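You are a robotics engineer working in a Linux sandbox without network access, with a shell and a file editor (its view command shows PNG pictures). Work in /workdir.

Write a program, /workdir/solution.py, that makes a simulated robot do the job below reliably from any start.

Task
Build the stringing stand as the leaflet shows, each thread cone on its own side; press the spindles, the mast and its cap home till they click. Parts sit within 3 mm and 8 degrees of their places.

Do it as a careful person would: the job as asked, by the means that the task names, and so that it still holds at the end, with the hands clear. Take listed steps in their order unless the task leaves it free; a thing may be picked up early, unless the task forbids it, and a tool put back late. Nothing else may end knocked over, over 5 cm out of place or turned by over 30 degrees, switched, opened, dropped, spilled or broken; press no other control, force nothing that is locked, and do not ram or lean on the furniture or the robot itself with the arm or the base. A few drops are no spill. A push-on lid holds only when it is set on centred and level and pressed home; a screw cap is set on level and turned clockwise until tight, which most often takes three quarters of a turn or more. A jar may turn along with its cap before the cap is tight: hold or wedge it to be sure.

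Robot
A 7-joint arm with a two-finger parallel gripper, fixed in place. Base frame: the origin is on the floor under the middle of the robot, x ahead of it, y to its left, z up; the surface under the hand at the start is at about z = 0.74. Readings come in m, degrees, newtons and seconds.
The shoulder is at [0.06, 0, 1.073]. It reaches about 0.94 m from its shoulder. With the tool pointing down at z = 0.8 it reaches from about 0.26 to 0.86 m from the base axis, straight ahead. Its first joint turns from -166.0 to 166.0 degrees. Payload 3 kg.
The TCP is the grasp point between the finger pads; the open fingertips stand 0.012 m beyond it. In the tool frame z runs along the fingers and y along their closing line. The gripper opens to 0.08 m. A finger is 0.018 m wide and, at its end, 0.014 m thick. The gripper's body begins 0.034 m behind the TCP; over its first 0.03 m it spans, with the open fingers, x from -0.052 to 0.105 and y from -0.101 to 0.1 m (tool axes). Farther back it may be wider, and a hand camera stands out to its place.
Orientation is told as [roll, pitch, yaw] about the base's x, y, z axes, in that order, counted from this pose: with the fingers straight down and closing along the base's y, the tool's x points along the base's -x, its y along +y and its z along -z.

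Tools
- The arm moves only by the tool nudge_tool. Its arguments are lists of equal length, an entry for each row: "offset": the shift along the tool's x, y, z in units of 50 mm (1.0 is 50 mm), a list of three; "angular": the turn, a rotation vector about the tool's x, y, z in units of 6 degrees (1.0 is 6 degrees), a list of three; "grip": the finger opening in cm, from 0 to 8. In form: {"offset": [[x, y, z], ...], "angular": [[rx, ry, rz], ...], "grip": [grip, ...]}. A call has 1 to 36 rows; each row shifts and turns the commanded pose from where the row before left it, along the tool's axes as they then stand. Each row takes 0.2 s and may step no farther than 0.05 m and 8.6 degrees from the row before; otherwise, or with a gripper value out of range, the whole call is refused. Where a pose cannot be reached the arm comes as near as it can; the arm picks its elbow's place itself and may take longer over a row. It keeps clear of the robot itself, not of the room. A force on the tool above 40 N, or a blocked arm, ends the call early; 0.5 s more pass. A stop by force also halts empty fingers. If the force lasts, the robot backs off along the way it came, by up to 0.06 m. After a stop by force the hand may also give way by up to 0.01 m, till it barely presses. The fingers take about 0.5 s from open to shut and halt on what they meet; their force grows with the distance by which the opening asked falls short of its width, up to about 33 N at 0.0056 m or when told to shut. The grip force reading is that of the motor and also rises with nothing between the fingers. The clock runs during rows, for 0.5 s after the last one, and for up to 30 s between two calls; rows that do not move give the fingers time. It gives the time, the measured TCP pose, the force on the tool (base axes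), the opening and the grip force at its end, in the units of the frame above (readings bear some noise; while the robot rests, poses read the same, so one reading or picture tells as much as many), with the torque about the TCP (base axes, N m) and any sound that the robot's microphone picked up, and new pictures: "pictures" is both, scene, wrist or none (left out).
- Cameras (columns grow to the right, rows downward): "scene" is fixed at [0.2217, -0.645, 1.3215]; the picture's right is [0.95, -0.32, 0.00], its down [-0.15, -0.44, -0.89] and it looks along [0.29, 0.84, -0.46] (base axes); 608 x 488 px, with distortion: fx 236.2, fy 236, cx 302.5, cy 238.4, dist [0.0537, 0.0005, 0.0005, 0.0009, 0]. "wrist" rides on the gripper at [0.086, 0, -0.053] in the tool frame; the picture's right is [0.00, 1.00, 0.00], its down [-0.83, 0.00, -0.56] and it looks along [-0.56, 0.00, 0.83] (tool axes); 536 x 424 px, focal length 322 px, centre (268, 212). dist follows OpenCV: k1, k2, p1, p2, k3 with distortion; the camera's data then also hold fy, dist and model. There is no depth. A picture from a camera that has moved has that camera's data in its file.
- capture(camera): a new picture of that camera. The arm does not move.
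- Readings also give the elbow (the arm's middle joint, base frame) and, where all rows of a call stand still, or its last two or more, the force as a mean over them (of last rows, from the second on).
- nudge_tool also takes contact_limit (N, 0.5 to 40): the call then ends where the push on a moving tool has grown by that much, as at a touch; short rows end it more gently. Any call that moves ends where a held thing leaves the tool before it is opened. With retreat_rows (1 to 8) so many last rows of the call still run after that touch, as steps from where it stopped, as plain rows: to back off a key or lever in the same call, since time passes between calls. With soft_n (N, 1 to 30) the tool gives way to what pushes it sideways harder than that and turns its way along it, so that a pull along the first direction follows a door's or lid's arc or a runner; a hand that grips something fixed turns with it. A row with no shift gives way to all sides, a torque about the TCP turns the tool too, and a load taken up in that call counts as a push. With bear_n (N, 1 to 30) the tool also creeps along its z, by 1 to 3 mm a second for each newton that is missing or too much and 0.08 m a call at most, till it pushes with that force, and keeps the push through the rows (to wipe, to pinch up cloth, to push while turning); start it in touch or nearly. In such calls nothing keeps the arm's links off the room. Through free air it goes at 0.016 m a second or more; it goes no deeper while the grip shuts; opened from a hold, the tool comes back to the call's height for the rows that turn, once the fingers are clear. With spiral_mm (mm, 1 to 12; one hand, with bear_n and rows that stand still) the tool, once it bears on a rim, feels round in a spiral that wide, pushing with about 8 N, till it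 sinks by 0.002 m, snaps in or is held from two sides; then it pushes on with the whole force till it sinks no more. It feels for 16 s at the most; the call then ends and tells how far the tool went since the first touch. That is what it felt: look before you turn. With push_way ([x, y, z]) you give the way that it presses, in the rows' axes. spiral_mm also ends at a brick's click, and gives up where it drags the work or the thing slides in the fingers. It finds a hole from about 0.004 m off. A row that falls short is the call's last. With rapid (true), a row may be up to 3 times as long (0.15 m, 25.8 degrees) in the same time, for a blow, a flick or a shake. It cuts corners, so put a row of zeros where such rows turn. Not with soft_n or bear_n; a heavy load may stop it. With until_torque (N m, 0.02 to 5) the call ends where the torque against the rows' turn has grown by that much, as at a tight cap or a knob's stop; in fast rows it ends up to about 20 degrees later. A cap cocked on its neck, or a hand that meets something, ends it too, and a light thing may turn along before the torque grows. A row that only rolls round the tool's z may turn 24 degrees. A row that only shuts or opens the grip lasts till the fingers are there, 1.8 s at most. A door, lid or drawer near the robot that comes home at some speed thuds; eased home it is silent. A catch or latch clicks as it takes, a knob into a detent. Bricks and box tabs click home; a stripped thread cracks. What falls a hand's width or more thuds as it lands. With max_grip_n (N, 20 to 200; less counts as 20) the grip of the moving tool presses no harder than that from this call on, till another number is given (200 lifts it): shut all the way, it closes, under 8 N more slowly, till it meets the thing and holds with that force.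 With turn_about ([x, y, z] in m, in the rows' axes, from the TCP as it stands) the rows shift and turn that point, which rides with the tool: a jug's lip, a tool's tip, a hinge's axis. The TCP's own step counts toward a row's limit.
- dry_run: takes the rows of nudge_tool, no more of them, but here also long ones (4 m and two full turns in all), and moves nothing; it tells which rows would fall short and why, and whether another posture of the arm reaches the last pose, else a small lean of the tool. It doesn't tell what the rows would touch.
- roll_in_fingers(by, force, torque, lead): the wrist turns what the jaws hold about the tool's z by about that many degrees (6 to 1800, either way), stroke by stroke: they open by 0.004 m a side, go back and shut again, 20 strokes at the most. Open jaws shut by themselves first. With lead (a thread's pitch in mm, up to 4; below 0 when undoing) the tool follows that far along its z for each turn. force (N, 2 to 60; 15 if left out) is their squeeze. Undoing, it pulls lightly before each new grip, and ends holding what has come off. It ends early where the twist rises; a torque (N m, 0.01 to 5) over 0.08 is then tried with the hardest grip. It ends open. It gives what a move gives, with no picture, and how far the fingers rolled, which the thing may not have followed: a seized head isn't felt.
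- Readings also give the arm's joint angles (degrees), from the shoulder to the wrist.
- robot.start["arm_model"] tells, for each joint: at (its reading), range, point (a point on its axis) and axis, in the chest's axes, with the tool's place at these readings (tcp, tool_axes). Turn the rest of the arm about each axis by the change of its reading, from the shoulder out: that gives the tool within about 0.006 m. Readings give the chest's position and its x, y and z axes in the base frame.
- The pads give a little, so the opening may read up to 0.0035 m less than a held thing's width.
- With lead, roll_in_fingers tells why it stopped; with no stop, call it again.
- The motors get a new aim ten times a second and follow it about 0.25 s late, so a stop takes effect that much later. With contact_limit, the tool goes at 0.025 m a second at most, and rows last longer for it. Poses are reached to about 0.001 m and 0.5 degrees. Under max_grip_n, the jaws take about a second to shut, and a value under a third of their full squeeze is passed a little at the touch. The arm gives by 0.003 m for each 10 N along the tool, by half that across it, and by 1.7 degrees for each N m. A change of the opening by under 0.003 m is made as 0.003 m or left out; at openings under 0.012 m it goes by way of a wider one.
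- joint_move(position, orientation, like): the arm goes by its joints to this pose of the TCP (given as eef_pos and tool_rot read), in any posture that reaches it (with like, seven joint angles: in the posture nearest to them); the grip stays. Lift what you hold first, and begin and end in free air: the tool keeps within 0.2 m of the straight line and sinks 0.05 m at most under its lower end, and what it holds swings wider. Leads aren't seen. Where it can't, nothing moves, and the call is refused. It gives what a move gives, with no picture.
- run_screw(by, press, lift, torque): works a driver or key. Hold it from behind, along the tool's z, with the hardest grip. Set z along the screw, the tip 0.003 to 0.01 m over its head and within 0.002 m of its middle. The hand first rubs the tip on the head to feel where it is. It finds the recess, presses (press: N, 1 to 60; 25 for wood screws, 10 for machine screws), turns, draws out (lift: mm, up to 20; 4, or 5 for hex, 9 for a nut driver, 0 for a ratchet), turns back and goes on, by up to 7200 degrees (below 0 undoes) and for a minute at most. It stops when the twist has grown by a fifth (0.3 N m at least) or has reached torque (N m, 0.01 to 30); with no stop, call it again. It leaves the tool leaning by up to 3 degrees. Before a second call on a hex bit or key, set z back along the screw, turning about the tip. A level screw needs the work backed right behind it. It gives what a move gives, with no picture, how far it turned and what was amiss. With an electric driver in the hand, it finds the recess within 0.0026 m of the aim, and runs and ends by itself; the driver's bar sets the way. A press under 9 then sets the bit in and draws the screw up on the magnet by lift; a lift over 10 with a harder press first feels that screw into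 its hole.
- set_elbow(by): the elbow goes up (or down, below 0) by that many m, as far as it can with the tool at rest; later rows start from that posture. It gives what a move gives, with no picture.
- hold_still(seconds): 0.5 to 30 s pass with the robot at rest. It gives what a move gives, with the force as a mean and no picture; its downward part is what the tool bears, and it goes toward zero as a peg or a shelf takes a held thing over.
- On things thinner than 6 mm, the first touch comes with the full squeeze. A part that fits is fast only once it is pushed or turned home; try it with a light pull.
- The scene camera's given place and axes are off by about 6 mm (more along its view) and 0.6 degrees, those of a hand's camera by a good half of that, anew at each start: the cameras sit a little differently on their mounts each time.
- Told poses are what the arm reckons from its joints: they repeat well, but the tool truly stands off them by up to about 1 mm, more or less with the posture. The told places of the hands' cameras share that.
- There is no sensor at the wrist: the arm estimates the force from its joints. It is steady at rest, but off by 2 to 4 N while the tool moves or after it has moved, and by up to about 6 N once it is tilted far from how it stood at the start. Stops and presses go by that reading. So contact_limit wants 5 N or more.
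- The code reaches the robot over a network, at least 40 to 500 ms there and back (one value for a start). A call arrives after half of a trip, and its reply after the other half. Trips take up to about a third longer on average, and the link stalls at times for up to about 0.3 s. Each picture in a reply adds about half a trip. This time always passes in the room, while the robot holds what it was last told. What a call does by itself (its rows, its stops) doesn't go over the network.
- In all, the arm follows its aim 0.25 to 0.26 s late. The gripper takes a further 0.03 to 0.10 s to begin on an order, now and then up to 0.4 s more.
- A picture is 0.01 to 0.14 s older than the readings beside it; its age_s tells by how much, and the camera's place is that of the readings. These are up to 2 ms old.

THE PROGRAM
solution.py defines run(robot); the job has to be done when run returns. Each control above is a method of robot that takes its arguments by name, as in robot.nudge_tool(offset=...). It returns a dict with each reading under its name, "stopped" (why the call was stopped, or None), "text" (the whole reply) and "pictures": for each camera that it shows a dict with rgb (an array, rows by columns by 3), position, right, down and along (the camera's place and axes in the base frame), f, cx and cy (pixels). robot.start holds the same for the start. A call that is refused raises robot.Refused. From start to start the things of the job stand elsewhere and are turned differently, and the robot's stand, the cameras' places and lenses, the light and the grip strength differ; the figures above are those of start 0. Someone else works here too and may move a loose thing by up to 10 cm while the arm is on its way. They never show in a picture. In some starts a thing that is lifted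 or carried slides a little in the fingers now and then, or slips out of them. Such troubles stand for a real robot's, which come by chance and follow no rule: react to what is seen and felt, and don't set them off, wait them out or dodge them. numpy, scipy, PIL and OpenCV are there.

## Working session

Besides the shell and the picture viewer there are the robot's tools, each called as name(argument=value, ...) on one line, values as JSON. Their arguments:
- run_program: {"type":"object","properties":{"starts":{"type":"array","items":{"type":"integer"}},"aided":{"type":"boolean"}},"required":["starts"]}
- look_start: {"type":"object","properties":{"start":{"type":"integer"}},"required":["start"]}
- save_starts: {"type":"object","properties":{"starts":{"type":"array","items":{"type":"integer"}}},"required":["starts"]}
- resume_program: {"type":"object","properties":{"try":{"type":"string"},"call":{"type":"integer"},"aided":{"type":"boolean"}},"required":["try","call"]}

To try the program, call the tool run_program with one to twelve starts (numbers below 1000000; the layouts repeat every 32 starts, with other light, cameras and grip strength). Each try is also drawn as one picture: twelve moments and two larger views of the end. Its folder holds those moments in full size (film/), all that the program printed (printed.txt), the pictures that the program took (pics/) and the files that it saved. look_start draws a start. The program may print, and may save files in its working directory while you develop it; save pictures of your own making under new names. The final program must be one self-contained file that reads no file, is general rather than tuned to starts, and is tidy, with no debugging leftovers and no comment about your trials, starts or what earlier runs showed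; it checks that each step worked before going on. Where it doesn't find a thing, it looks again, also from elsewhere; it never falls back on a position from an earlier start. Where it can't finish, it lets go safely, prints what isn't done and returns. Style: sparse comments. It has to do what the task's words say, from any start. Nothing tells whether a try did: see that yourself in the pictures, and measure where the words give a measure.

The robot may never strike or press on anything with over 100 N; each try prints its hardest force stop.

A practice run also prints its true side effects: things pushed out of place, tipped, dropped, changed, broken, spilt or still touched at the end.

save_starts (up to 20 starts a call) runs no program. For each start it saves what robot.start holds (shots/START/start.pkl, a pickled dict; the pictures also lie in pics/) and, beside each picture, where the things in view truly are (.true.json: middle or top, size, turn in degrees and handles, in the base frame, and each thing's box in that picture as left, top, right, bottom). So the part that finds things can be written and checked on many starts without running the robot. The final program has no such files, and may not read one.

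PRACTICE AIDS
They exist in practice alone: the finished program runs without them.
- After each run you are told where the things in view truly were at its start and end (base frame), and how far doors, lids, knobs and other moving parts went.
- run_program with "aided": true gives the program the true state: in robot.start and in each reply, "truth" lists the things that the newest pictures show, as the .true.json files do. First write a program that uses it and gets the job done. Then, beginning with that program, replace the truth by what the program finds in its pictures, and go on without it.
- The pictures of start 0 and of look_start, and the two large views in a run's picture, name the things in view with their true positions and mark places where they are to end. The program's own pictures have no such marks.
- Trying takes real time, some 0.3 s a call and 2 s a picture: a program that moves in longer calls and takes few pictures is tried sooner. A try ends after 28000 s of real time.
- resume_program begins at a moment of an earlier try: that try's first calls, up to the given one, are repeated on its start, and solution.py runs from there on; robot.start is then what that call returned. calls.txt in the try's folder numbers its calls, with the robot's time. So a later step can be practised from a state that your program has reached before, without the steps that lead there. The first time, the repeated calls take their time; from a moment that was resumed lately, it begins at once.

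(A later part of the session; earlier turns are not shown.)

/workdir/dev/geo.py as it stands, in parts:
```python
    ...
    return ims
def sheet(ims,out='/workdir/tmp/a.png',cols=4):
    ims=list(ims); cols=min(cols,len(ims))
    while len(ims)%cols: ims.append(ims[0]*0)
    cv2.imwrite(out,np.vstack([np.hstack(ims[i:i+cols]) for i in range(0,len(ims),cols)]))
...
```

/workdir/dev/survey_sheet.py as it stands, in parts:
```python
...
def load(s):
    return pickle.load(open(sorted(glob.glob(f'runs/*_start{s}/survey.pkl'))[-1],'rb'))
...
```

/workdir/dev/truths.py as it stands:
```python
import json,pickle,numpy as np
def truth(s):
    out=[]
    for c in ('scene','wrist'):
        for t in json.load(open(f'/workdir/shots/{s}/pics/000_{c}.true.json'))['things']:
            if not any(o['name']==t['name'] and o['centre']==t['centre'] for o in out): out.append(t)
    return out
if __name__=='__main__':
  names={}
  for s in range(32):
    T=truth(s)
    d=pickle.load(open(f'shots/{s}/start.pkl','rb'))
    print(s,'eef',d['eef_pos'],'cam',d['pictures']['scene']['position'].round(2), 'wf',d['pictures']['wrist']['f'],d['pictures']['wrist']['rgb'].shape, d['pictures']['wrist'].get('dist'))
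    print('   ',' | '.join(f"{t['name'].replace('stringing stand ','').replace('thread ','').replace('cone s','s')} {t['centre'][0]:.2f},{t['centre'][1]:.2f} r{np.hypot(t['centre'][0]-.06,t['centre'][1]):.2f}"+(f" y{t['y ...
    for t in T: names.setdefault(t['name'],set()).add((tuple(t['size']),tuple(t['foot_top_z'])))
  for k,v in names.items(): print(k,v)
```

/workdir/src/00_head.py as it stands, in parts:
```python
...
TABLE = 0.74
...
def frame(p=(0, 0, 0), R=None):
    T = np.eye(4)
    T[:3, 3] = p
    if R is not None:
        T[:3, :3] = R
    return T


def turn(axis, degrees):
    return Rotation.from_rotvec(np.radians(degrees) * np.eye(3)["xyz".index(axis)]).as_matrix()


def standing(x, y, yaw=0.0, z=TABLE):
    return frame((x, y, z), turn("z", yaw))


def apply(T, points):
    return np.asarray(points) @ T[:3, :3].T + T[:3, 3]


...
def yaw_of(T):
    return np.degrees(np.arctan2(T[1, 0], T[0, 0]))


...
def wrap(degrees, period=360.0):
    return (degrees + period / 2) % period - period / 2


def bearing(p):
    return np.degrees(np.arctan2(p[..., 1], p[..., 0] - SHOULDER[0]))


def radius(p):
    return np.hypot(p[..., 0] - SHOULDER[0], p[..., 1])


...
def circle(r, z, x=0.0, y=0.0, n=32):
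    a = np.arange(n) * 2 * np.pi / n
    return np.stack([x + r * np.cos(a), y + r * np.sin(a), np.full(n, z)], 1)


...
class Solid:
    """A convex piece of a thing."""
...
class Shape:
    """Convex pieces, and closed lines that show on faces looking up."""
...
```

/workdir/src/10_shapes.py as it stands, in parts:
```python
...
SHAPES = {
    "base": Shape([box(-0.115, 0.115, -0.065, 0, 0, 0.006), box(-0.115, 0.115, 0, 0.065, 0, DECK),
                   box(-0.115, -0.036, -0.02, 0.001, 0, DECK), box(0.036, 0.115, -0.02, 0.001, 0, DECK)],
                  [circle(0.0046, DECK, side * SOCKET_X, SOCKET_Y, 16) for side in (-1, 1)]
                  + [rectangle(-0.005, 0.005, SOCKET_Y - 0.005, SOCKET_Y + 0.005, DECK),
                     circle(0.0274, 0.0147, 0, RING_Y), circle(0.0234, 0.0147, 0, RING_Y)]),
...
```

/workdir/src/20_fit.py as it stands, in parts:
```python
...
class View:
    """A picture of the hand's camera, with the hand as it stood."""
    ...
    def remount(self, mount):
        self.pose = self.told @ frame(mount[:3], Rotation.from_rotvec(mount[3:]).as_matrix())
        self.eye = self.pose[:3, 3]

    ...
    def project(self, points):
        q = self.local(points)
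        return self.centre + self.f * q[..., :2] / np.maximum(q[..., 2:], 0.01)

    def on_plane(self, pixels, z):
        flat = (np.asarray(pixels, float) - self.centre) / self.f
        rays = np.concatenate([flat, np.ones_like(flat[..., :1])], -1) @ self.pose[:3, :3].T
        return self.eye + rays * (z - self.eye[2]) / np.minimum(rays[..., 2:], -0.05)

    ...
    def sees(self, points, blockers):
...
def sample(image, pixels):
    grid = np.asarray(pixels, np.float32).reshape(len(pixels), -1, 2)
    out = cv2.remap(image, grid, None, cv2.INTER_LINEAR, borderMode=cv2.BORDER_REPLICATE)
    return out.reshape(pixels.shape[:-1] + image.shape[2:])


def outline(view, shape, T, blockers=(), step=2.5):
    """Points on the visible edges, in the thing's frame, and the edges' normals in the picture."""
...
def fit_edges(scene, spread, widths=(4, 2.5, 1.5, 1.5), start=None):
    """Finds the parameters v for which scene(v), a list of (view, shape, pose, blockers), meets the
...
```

View /workdir/tmp/sv.png

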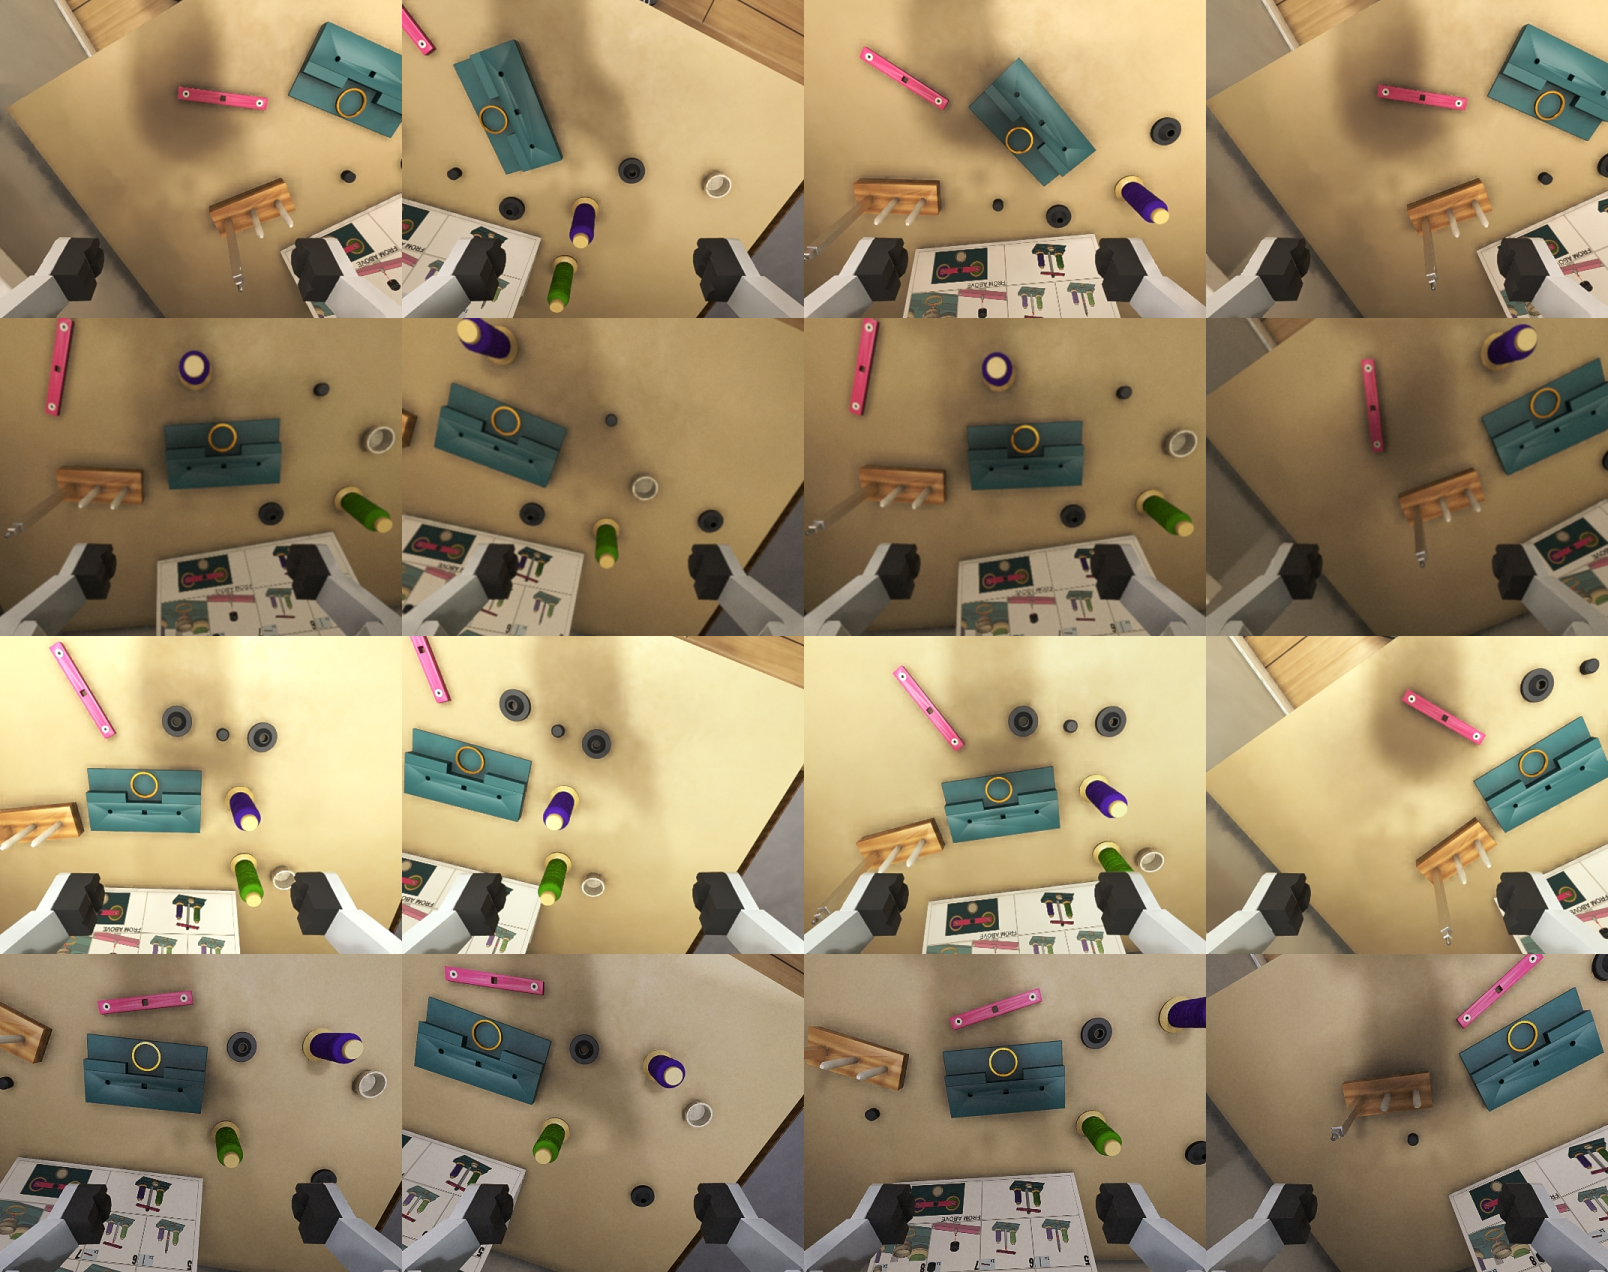

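View /workdir/tmp/sv2.png

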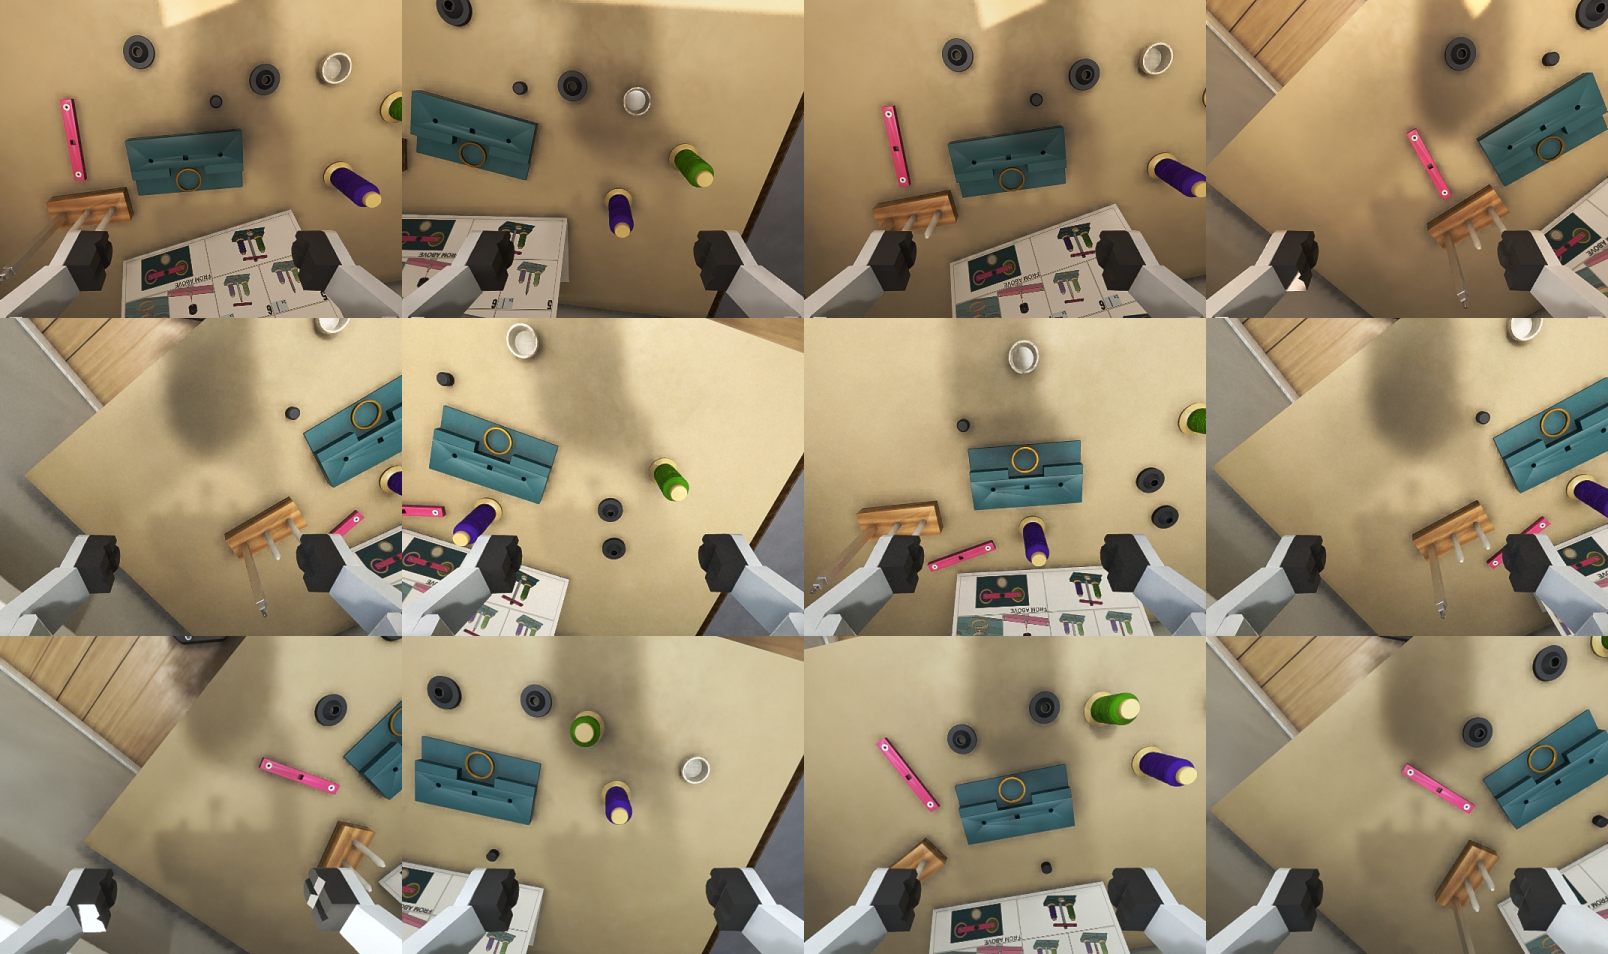

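```bash
cd /workdir && cat > dev/lib.py <<'E'
import pickle,sys,glob,time
for f in sorted(glob.glob('/workdir/src/*.py')): exec(compile(open(f).read(),f,'exec'))
def survey(s):
    d=pickle.load(open(sorted(glob.glob(f'/workdir/runs/*_start{s}/survey.pkl'))[-1],'rb'))
    return [View(x['pic'],x['tool'],x['opening'],np.zeros(6)) for x in d['shots']],d['truth']
NAMES={'stringing stand base':'base','cone seat':'seat','lime thread cone':'lime','violet thread cone':'violet','thread guide arm':'arm','small bead cup':'cup','cone spindle':'spindle','square mast':'mast','mast cap':'cap','spindle block':'block','stringing stand leaflet':'leaflet'}
def true_things(truth):
    return [(NAMES[t['name']],standing(*t['centre'][:2],t['yaw'],t['foot_top_z'][0])) for t in truth if t['name'] in NAMES]
def draw(items,size=490):
    ims=[]
    for view,shape,T,bl in items:
        P,n=outline(view,shape,T,bl); u=view.project(apply(T,P))
        if len(u)==0: u=view.project(apply(T,shape.points))
        lo,hi=u.min(0),u.max(0); c=(lo+hi)/2; k=min(8,size/((hi-lo).max()+16))
        Mx=np.array([[k,0,size/2-k*c[0]],[0,k,size/2-k*c[1]]]); im=cv2.warpAffine((255*(view.rgb[:,:,::-1]/255)**.7).astype(np.uint8),Mx,(size,size),flags=cv2.INTER_CUBIC)
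        for q in u@Mx[:,:2].T+Mx[:,2]: cv2.circle(im,(int(q[0]*16),int(q[1]*16)),14,(0,0,255),-1,cv2.LINE_AA,4)
        ims.append(im[::-1,::-1])
    return ims
def sheet(ims,out='/workdir/tmp/a.png',cols=4):
    ims=list(ims); cols=min(cols,len(ims))
    while len(ims)%cols: ims.append(ims[0]*0)
    cv2.imwrite(out,np.vstack([np.hstack(ims[i:i+cols]) for i in range(0,len(ims),cols)]))
E
cat > dev/colours.py <<'E'
exec(open('/workdir/dev/lib.py').read())
import matplotlib; matplotlib.use('Agg'); import matplotlib.pyplot as plt
rng=np.random.default_rng(0)
data={}
for s in range(32,40):
    V,tr=survey(s); th=true_things(tr)
    for v in V:
        L=np.log(v.soft+8)
        ref=np.median(L[20:300,20:-20].reshape(-1,3),0)
        D=L-ref; F=np.stack([D[...,0]-D[...,1],D[...,2]-D[...,1],D.mean(2)],-1)
        for k,T in th:
            if k=='leaflet': pts=np.c_[rng.uniform(-.2,.2,60),np.full(60,-.092),np.full(60,.008)]
            else:
                sh=SHAPES['cone' if k in('lime','violet') else k]; so=sh.solids[1 if k in('lime','violet','spindle','mast','base') else 0]
                pts=so.middle+so.half*rng.uniform(-.6,.6,(60,3))
            P=apply(T,pts); ok=v.sees(P,[])
            if ok.sum()>30: data.setdefault(k,[]).append(np.median(sample(F.astype(np.float32),v.project(P[ok])[:,None])[:,0],0))
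        px=rng.uniform([20,20],[510,300],(40,2)); P=v.on_plane(px,TABLE)
        ok=(radius(P)>.35)&(radius(P)<.7)&v.sees(P,[(SHAPES.get(k,SHAPES['cone']),T) for k,T in th])
        data.setdefault('table',[]).extend(sample(F.astype(np.float32),px[ok][:,None])[:,0])
fig,ax=plt.subplots(1,2,figsize=(16,8))
for k in sorted(data,key=lambda k:k!='table'):
    a=np.array(data[k]); print(k,len(a),np.median(a,0).round(2),a.std(0).round(2))
    mk='.' if k=='table' else 'x' if k in('cup','leaflet','spindle','mast','cap') else 'o'
    ax[0].plot(a[:,0],a[:,1],mk,label=k,ms=4); ax[1].plot(a[:,2],a[:,1],mk,ms=4)
ax[0].legend(); plt.tight_layout(); plt.savefig('/workdir/tmp/a.png',dpi=90)
E
python3 dev/colours.py
```

```text
Traceback (most recent call last):
  File "/workdir/dev/colours.py", line 2, in <module>
    import matplotlib; matplotlib.use('Agg'); import matplotlib.pyplot as plt
    ^^^^^^^^^^^^^^^^^
ModuleNotFoundError: No module named 'matplotlib'
```

View /workdir/tmp/a.png

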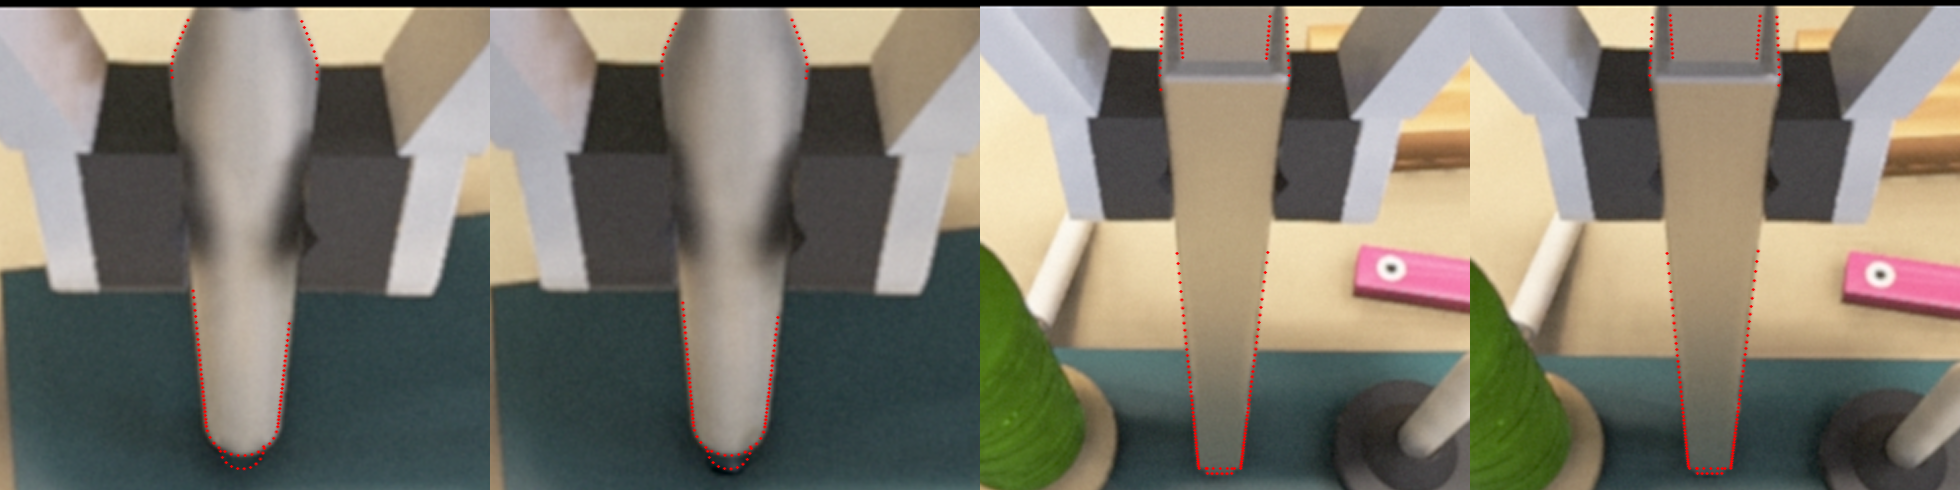

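```bash
cd /workdir && sed -i '/matplotlib/d; /^fig,ax/,$d' dev/colours.py && cat >> dev/colours.py <<'E'
np.set_printoptions(precision=2,suppress=True,linewidth=200)
for k in data:
    a=np.array(data[k]); print(f'{k:8}',len(a),*[np.percentile(a[:,i],[1,10,50,90,99]) for i in range(3)])
E
python3 dev/colours.py
```

```text
base     54 [-0.63 -0.59 -0.52 -0.45 -0.41] [0.23 0.26 0.3  0.33 0.34] [-0.76 -0.64 -0.49 -0.32  0.01]
seat     68 [-0.17 -0.15 -0.13 -0.09 -0.07] [0.21 0.23 0.27 0.3  0.31] [-1.39 -1.3  -1.13 -0.91 -0.75]
lime     24 [-0.67 -0.66 -0.63 -0.57 -0.12] [-1.68 -1.61 -1.48 -1.28 -0.33] [-1.54 -1.43 -1.14 -1.03 -0.16]
violet   33 [-0.09  0.28  0.53  0.56  0.57] [0.02 0.95 1.46 1.52 1.54] [-1.34 -1.25 -1.03 -0.65  0.46]
arm      31 [0.26 0.43 0.71 0.8  0.82] [0.48 0.54 0.62 0.7  0.74] [-0.31 -0.15 -0.05  0.14  0.26]
spindle  59 [-0.12 -0.1  -0.06 -0.02 -0.01] [0.02 0.06 0.11 0.17 0.23] [-0.86 -0.09  0.06  0.23  0.35]
cap      45 [-0.18 -0.16 -0.13 -0.06 -0.06] [0.08 0.16 0.26 0.3  0.31] [-1.18 -1.12 -0.81 -0.52 -0.35]
block    30 [0.13 0.14 0.17 0.2  0.2 ] [-0.27 -0.24 -0.16 -0.11 -0.1 ] [-0.58 -0.32 -0.24 -0.1  -0.05]
leaflet  34 [-0.29 -0.13 -0.09 -0.06 -0.04] [0.13 0.15 0.19 0.22 0.23] [-0.85 -0.2   0.17  0.36  0.46]
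table    1231 [-0.13 -0.05 -0.02  0.02  0.08] [-0.1  -0.05  0.    0.06  0.13] [-0.64 -0.25  0.08  0.26  0.38]
cup      26 [-0.12 -0.11 -0.08 -0.03 -0.02] [0.1  0.1  0.15 0.2  0.25] [-0.21 -0.09  0.18  0.36  0.43]
mast     23 [-0.02 -0.01  0.02  0.05  0.09] [-0.08 -0.07 -0.02  0.03  0.05] [-0.47 -0.36 -0.28 -0.17 -0.14]
```

```bash
cd /workdir && cat > dev/leaf.py <<'E'
exec(open('/workdir/dev/lib.py').read())
ims=[]
def board(y0,y1,z0=0.0,z1=.265,h=.21):
    return Shape([Solid(np.array([[x,y+d,z] for x in(-h,h) for y,z in((y0,z0),(y1,z1)) for d in(0,.002)]))])
for s in (32,33,35,38):
    V,tr=survey(s); T=dict(true_things(tr))['leaflet']
    v,sup=fit_edges(lambda v:[(w,board(-.0965,.04),T@standing(v[0],v[1],v[2],0)@frame((0,-.0965,0),turn('x',v[3]))@frame((0,.0965,0)),[]) for w in V],[.01,.01,2,4],(8,6,4,2.5,1.5))
    print(s,v.round(4),sup)
    TT=T@standing(v[0],v[1],v[2],0)@frame((0,-.0965,0),turn('x',v[3]))@frame((0,.0965,0))
    ims+=draw([(V[i],board(-.0965,.04),TT,[]) for i in (2,4)])
sheet(ims)
import json
for s in range(32):
    exec(open('/workdir/dev/truths.py').read().split('if __name__')[0])
    th=dict(true_things(truth(s)))
    if 'leaflet' in th:
        L=th['leaflet'][:3,3]; f=apply(th['leaflet'],[0,-.0965,0]); print(s,'r %.2f b %.0f yawrel %.0f'%(radius(f),bearing(f),wrap(yaw_of(th['leaflet'])+90-bearing(f))),'b0 %.0f'%bearing(np.array(pickle.load(open(f'/workdir/shots/{s}/start.pkl','rb'))['eef_pos'])),'span %.0f %.0f'%(min(bearing(T[:3,3]) for k,T in true_things(truth(s))),max(bearing(T[:3,3]) for k,T in true_things(truth(s)))),end=' | ')
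E
python3 dev/leaf.py
```

```text
32 [ 7.000e-04  7.800e-03 -9.741e-01 -3.716e-01] 0.4605684701864884
33 [-3.0000e-04  1.0500e-02 -2.3810e-01  3.7556e+00] 0.523820993830403
35 [-4.0000e-04  7.8000e-03  3.0000e-03  3.4963e+00] 0.5824866076622117
38 [-3.3000e-03 -3.0000e-03  3.1725e+00 -1.7362e+00] 0.4438488145615242
21 r 0.72 b -49 yawrel 4 b0 -53 span -84 -14 | 22 r 0.78 b -7 yawrel 13 b0 -1 span -32 23 | 
```

View /workdir/tmp/a.png

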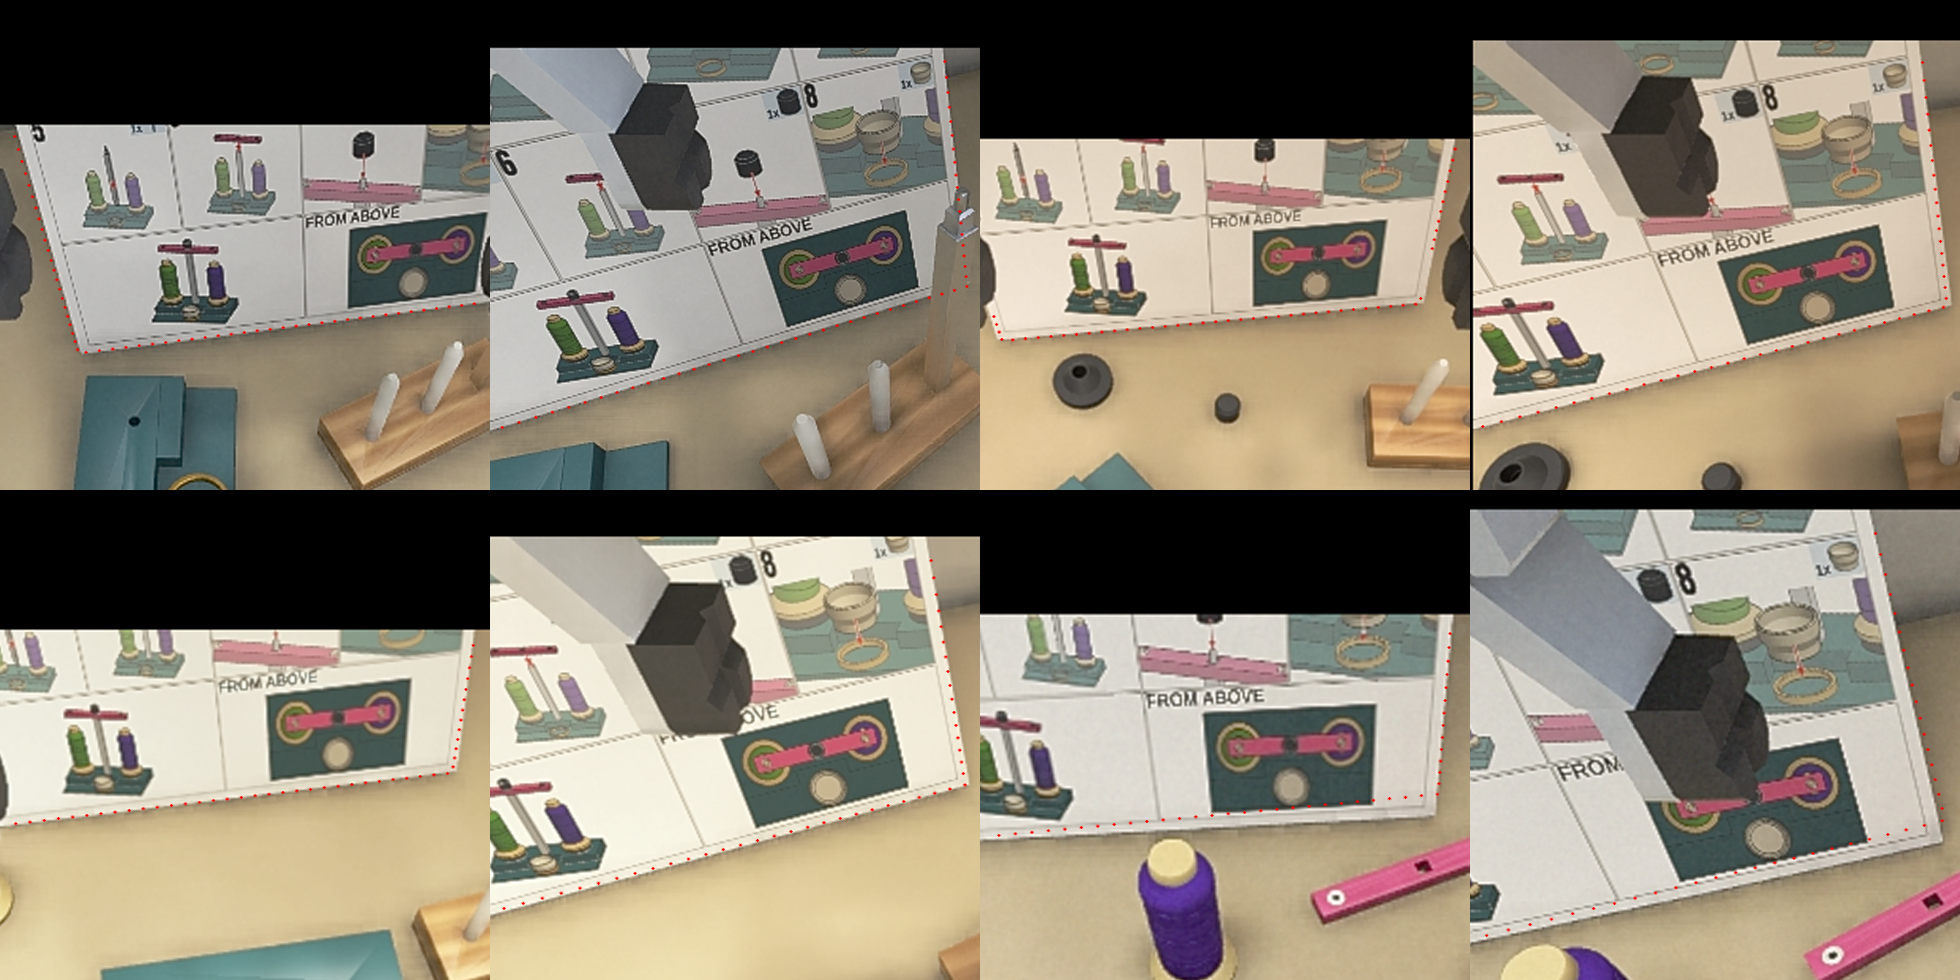

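```bash
cd /workdir && cat > dev/leaf2.py <<'E'
exec(open('/workdir/dev/lib.py').read())
ims=[]
for s,i in ((35,2),(35,4),(32,2),(33,2),(38,2),(36,2)):
    V,tr=survey(s); th=dict(true_things(tr)); T=th['leaflet']
    def scene(v):
        for w in V: w.remount(v[3:])
        return [(w,SHAPES['base'],th['base']@standing(*v[:3],0),[]) for w in V]
    v,_=fit_edges(scene,[.001,.001,1,.004,.004,.004,.008,.008,.008],(8,6,4,2.5,1.5,1.5)); scene(v)
    B=T@frame((0,-.0965,0),turn('x',-26.5))
    X,Z=np.meshgrid(np.arange(-.23,.23,.0007),np.arange(.2,-.02,-.0007))
    im=sample(V[i].rgb,V[i].project(apply(B,np.stack([X,0*X,Z],-1))))[...,::-1].astype(np.uint8).copy()
    for x in np.arange(-.2,.21,.05): c=int((x+.23)/.0007); cv2.line(im,(c,0),(c,400),(0,0,255) if abs(x)>1e-6 else (255,0,0),1)
    for z in np.arange(0,.2,.05): c=int((.2-z)/.0007); cv2.line(im,(0,c),(700,c),(0,0,255),1)
    ims.append(im)
sheet(ims,cols=2)
E
python3 dev/leaf2.py
```

```text
(no output)
```

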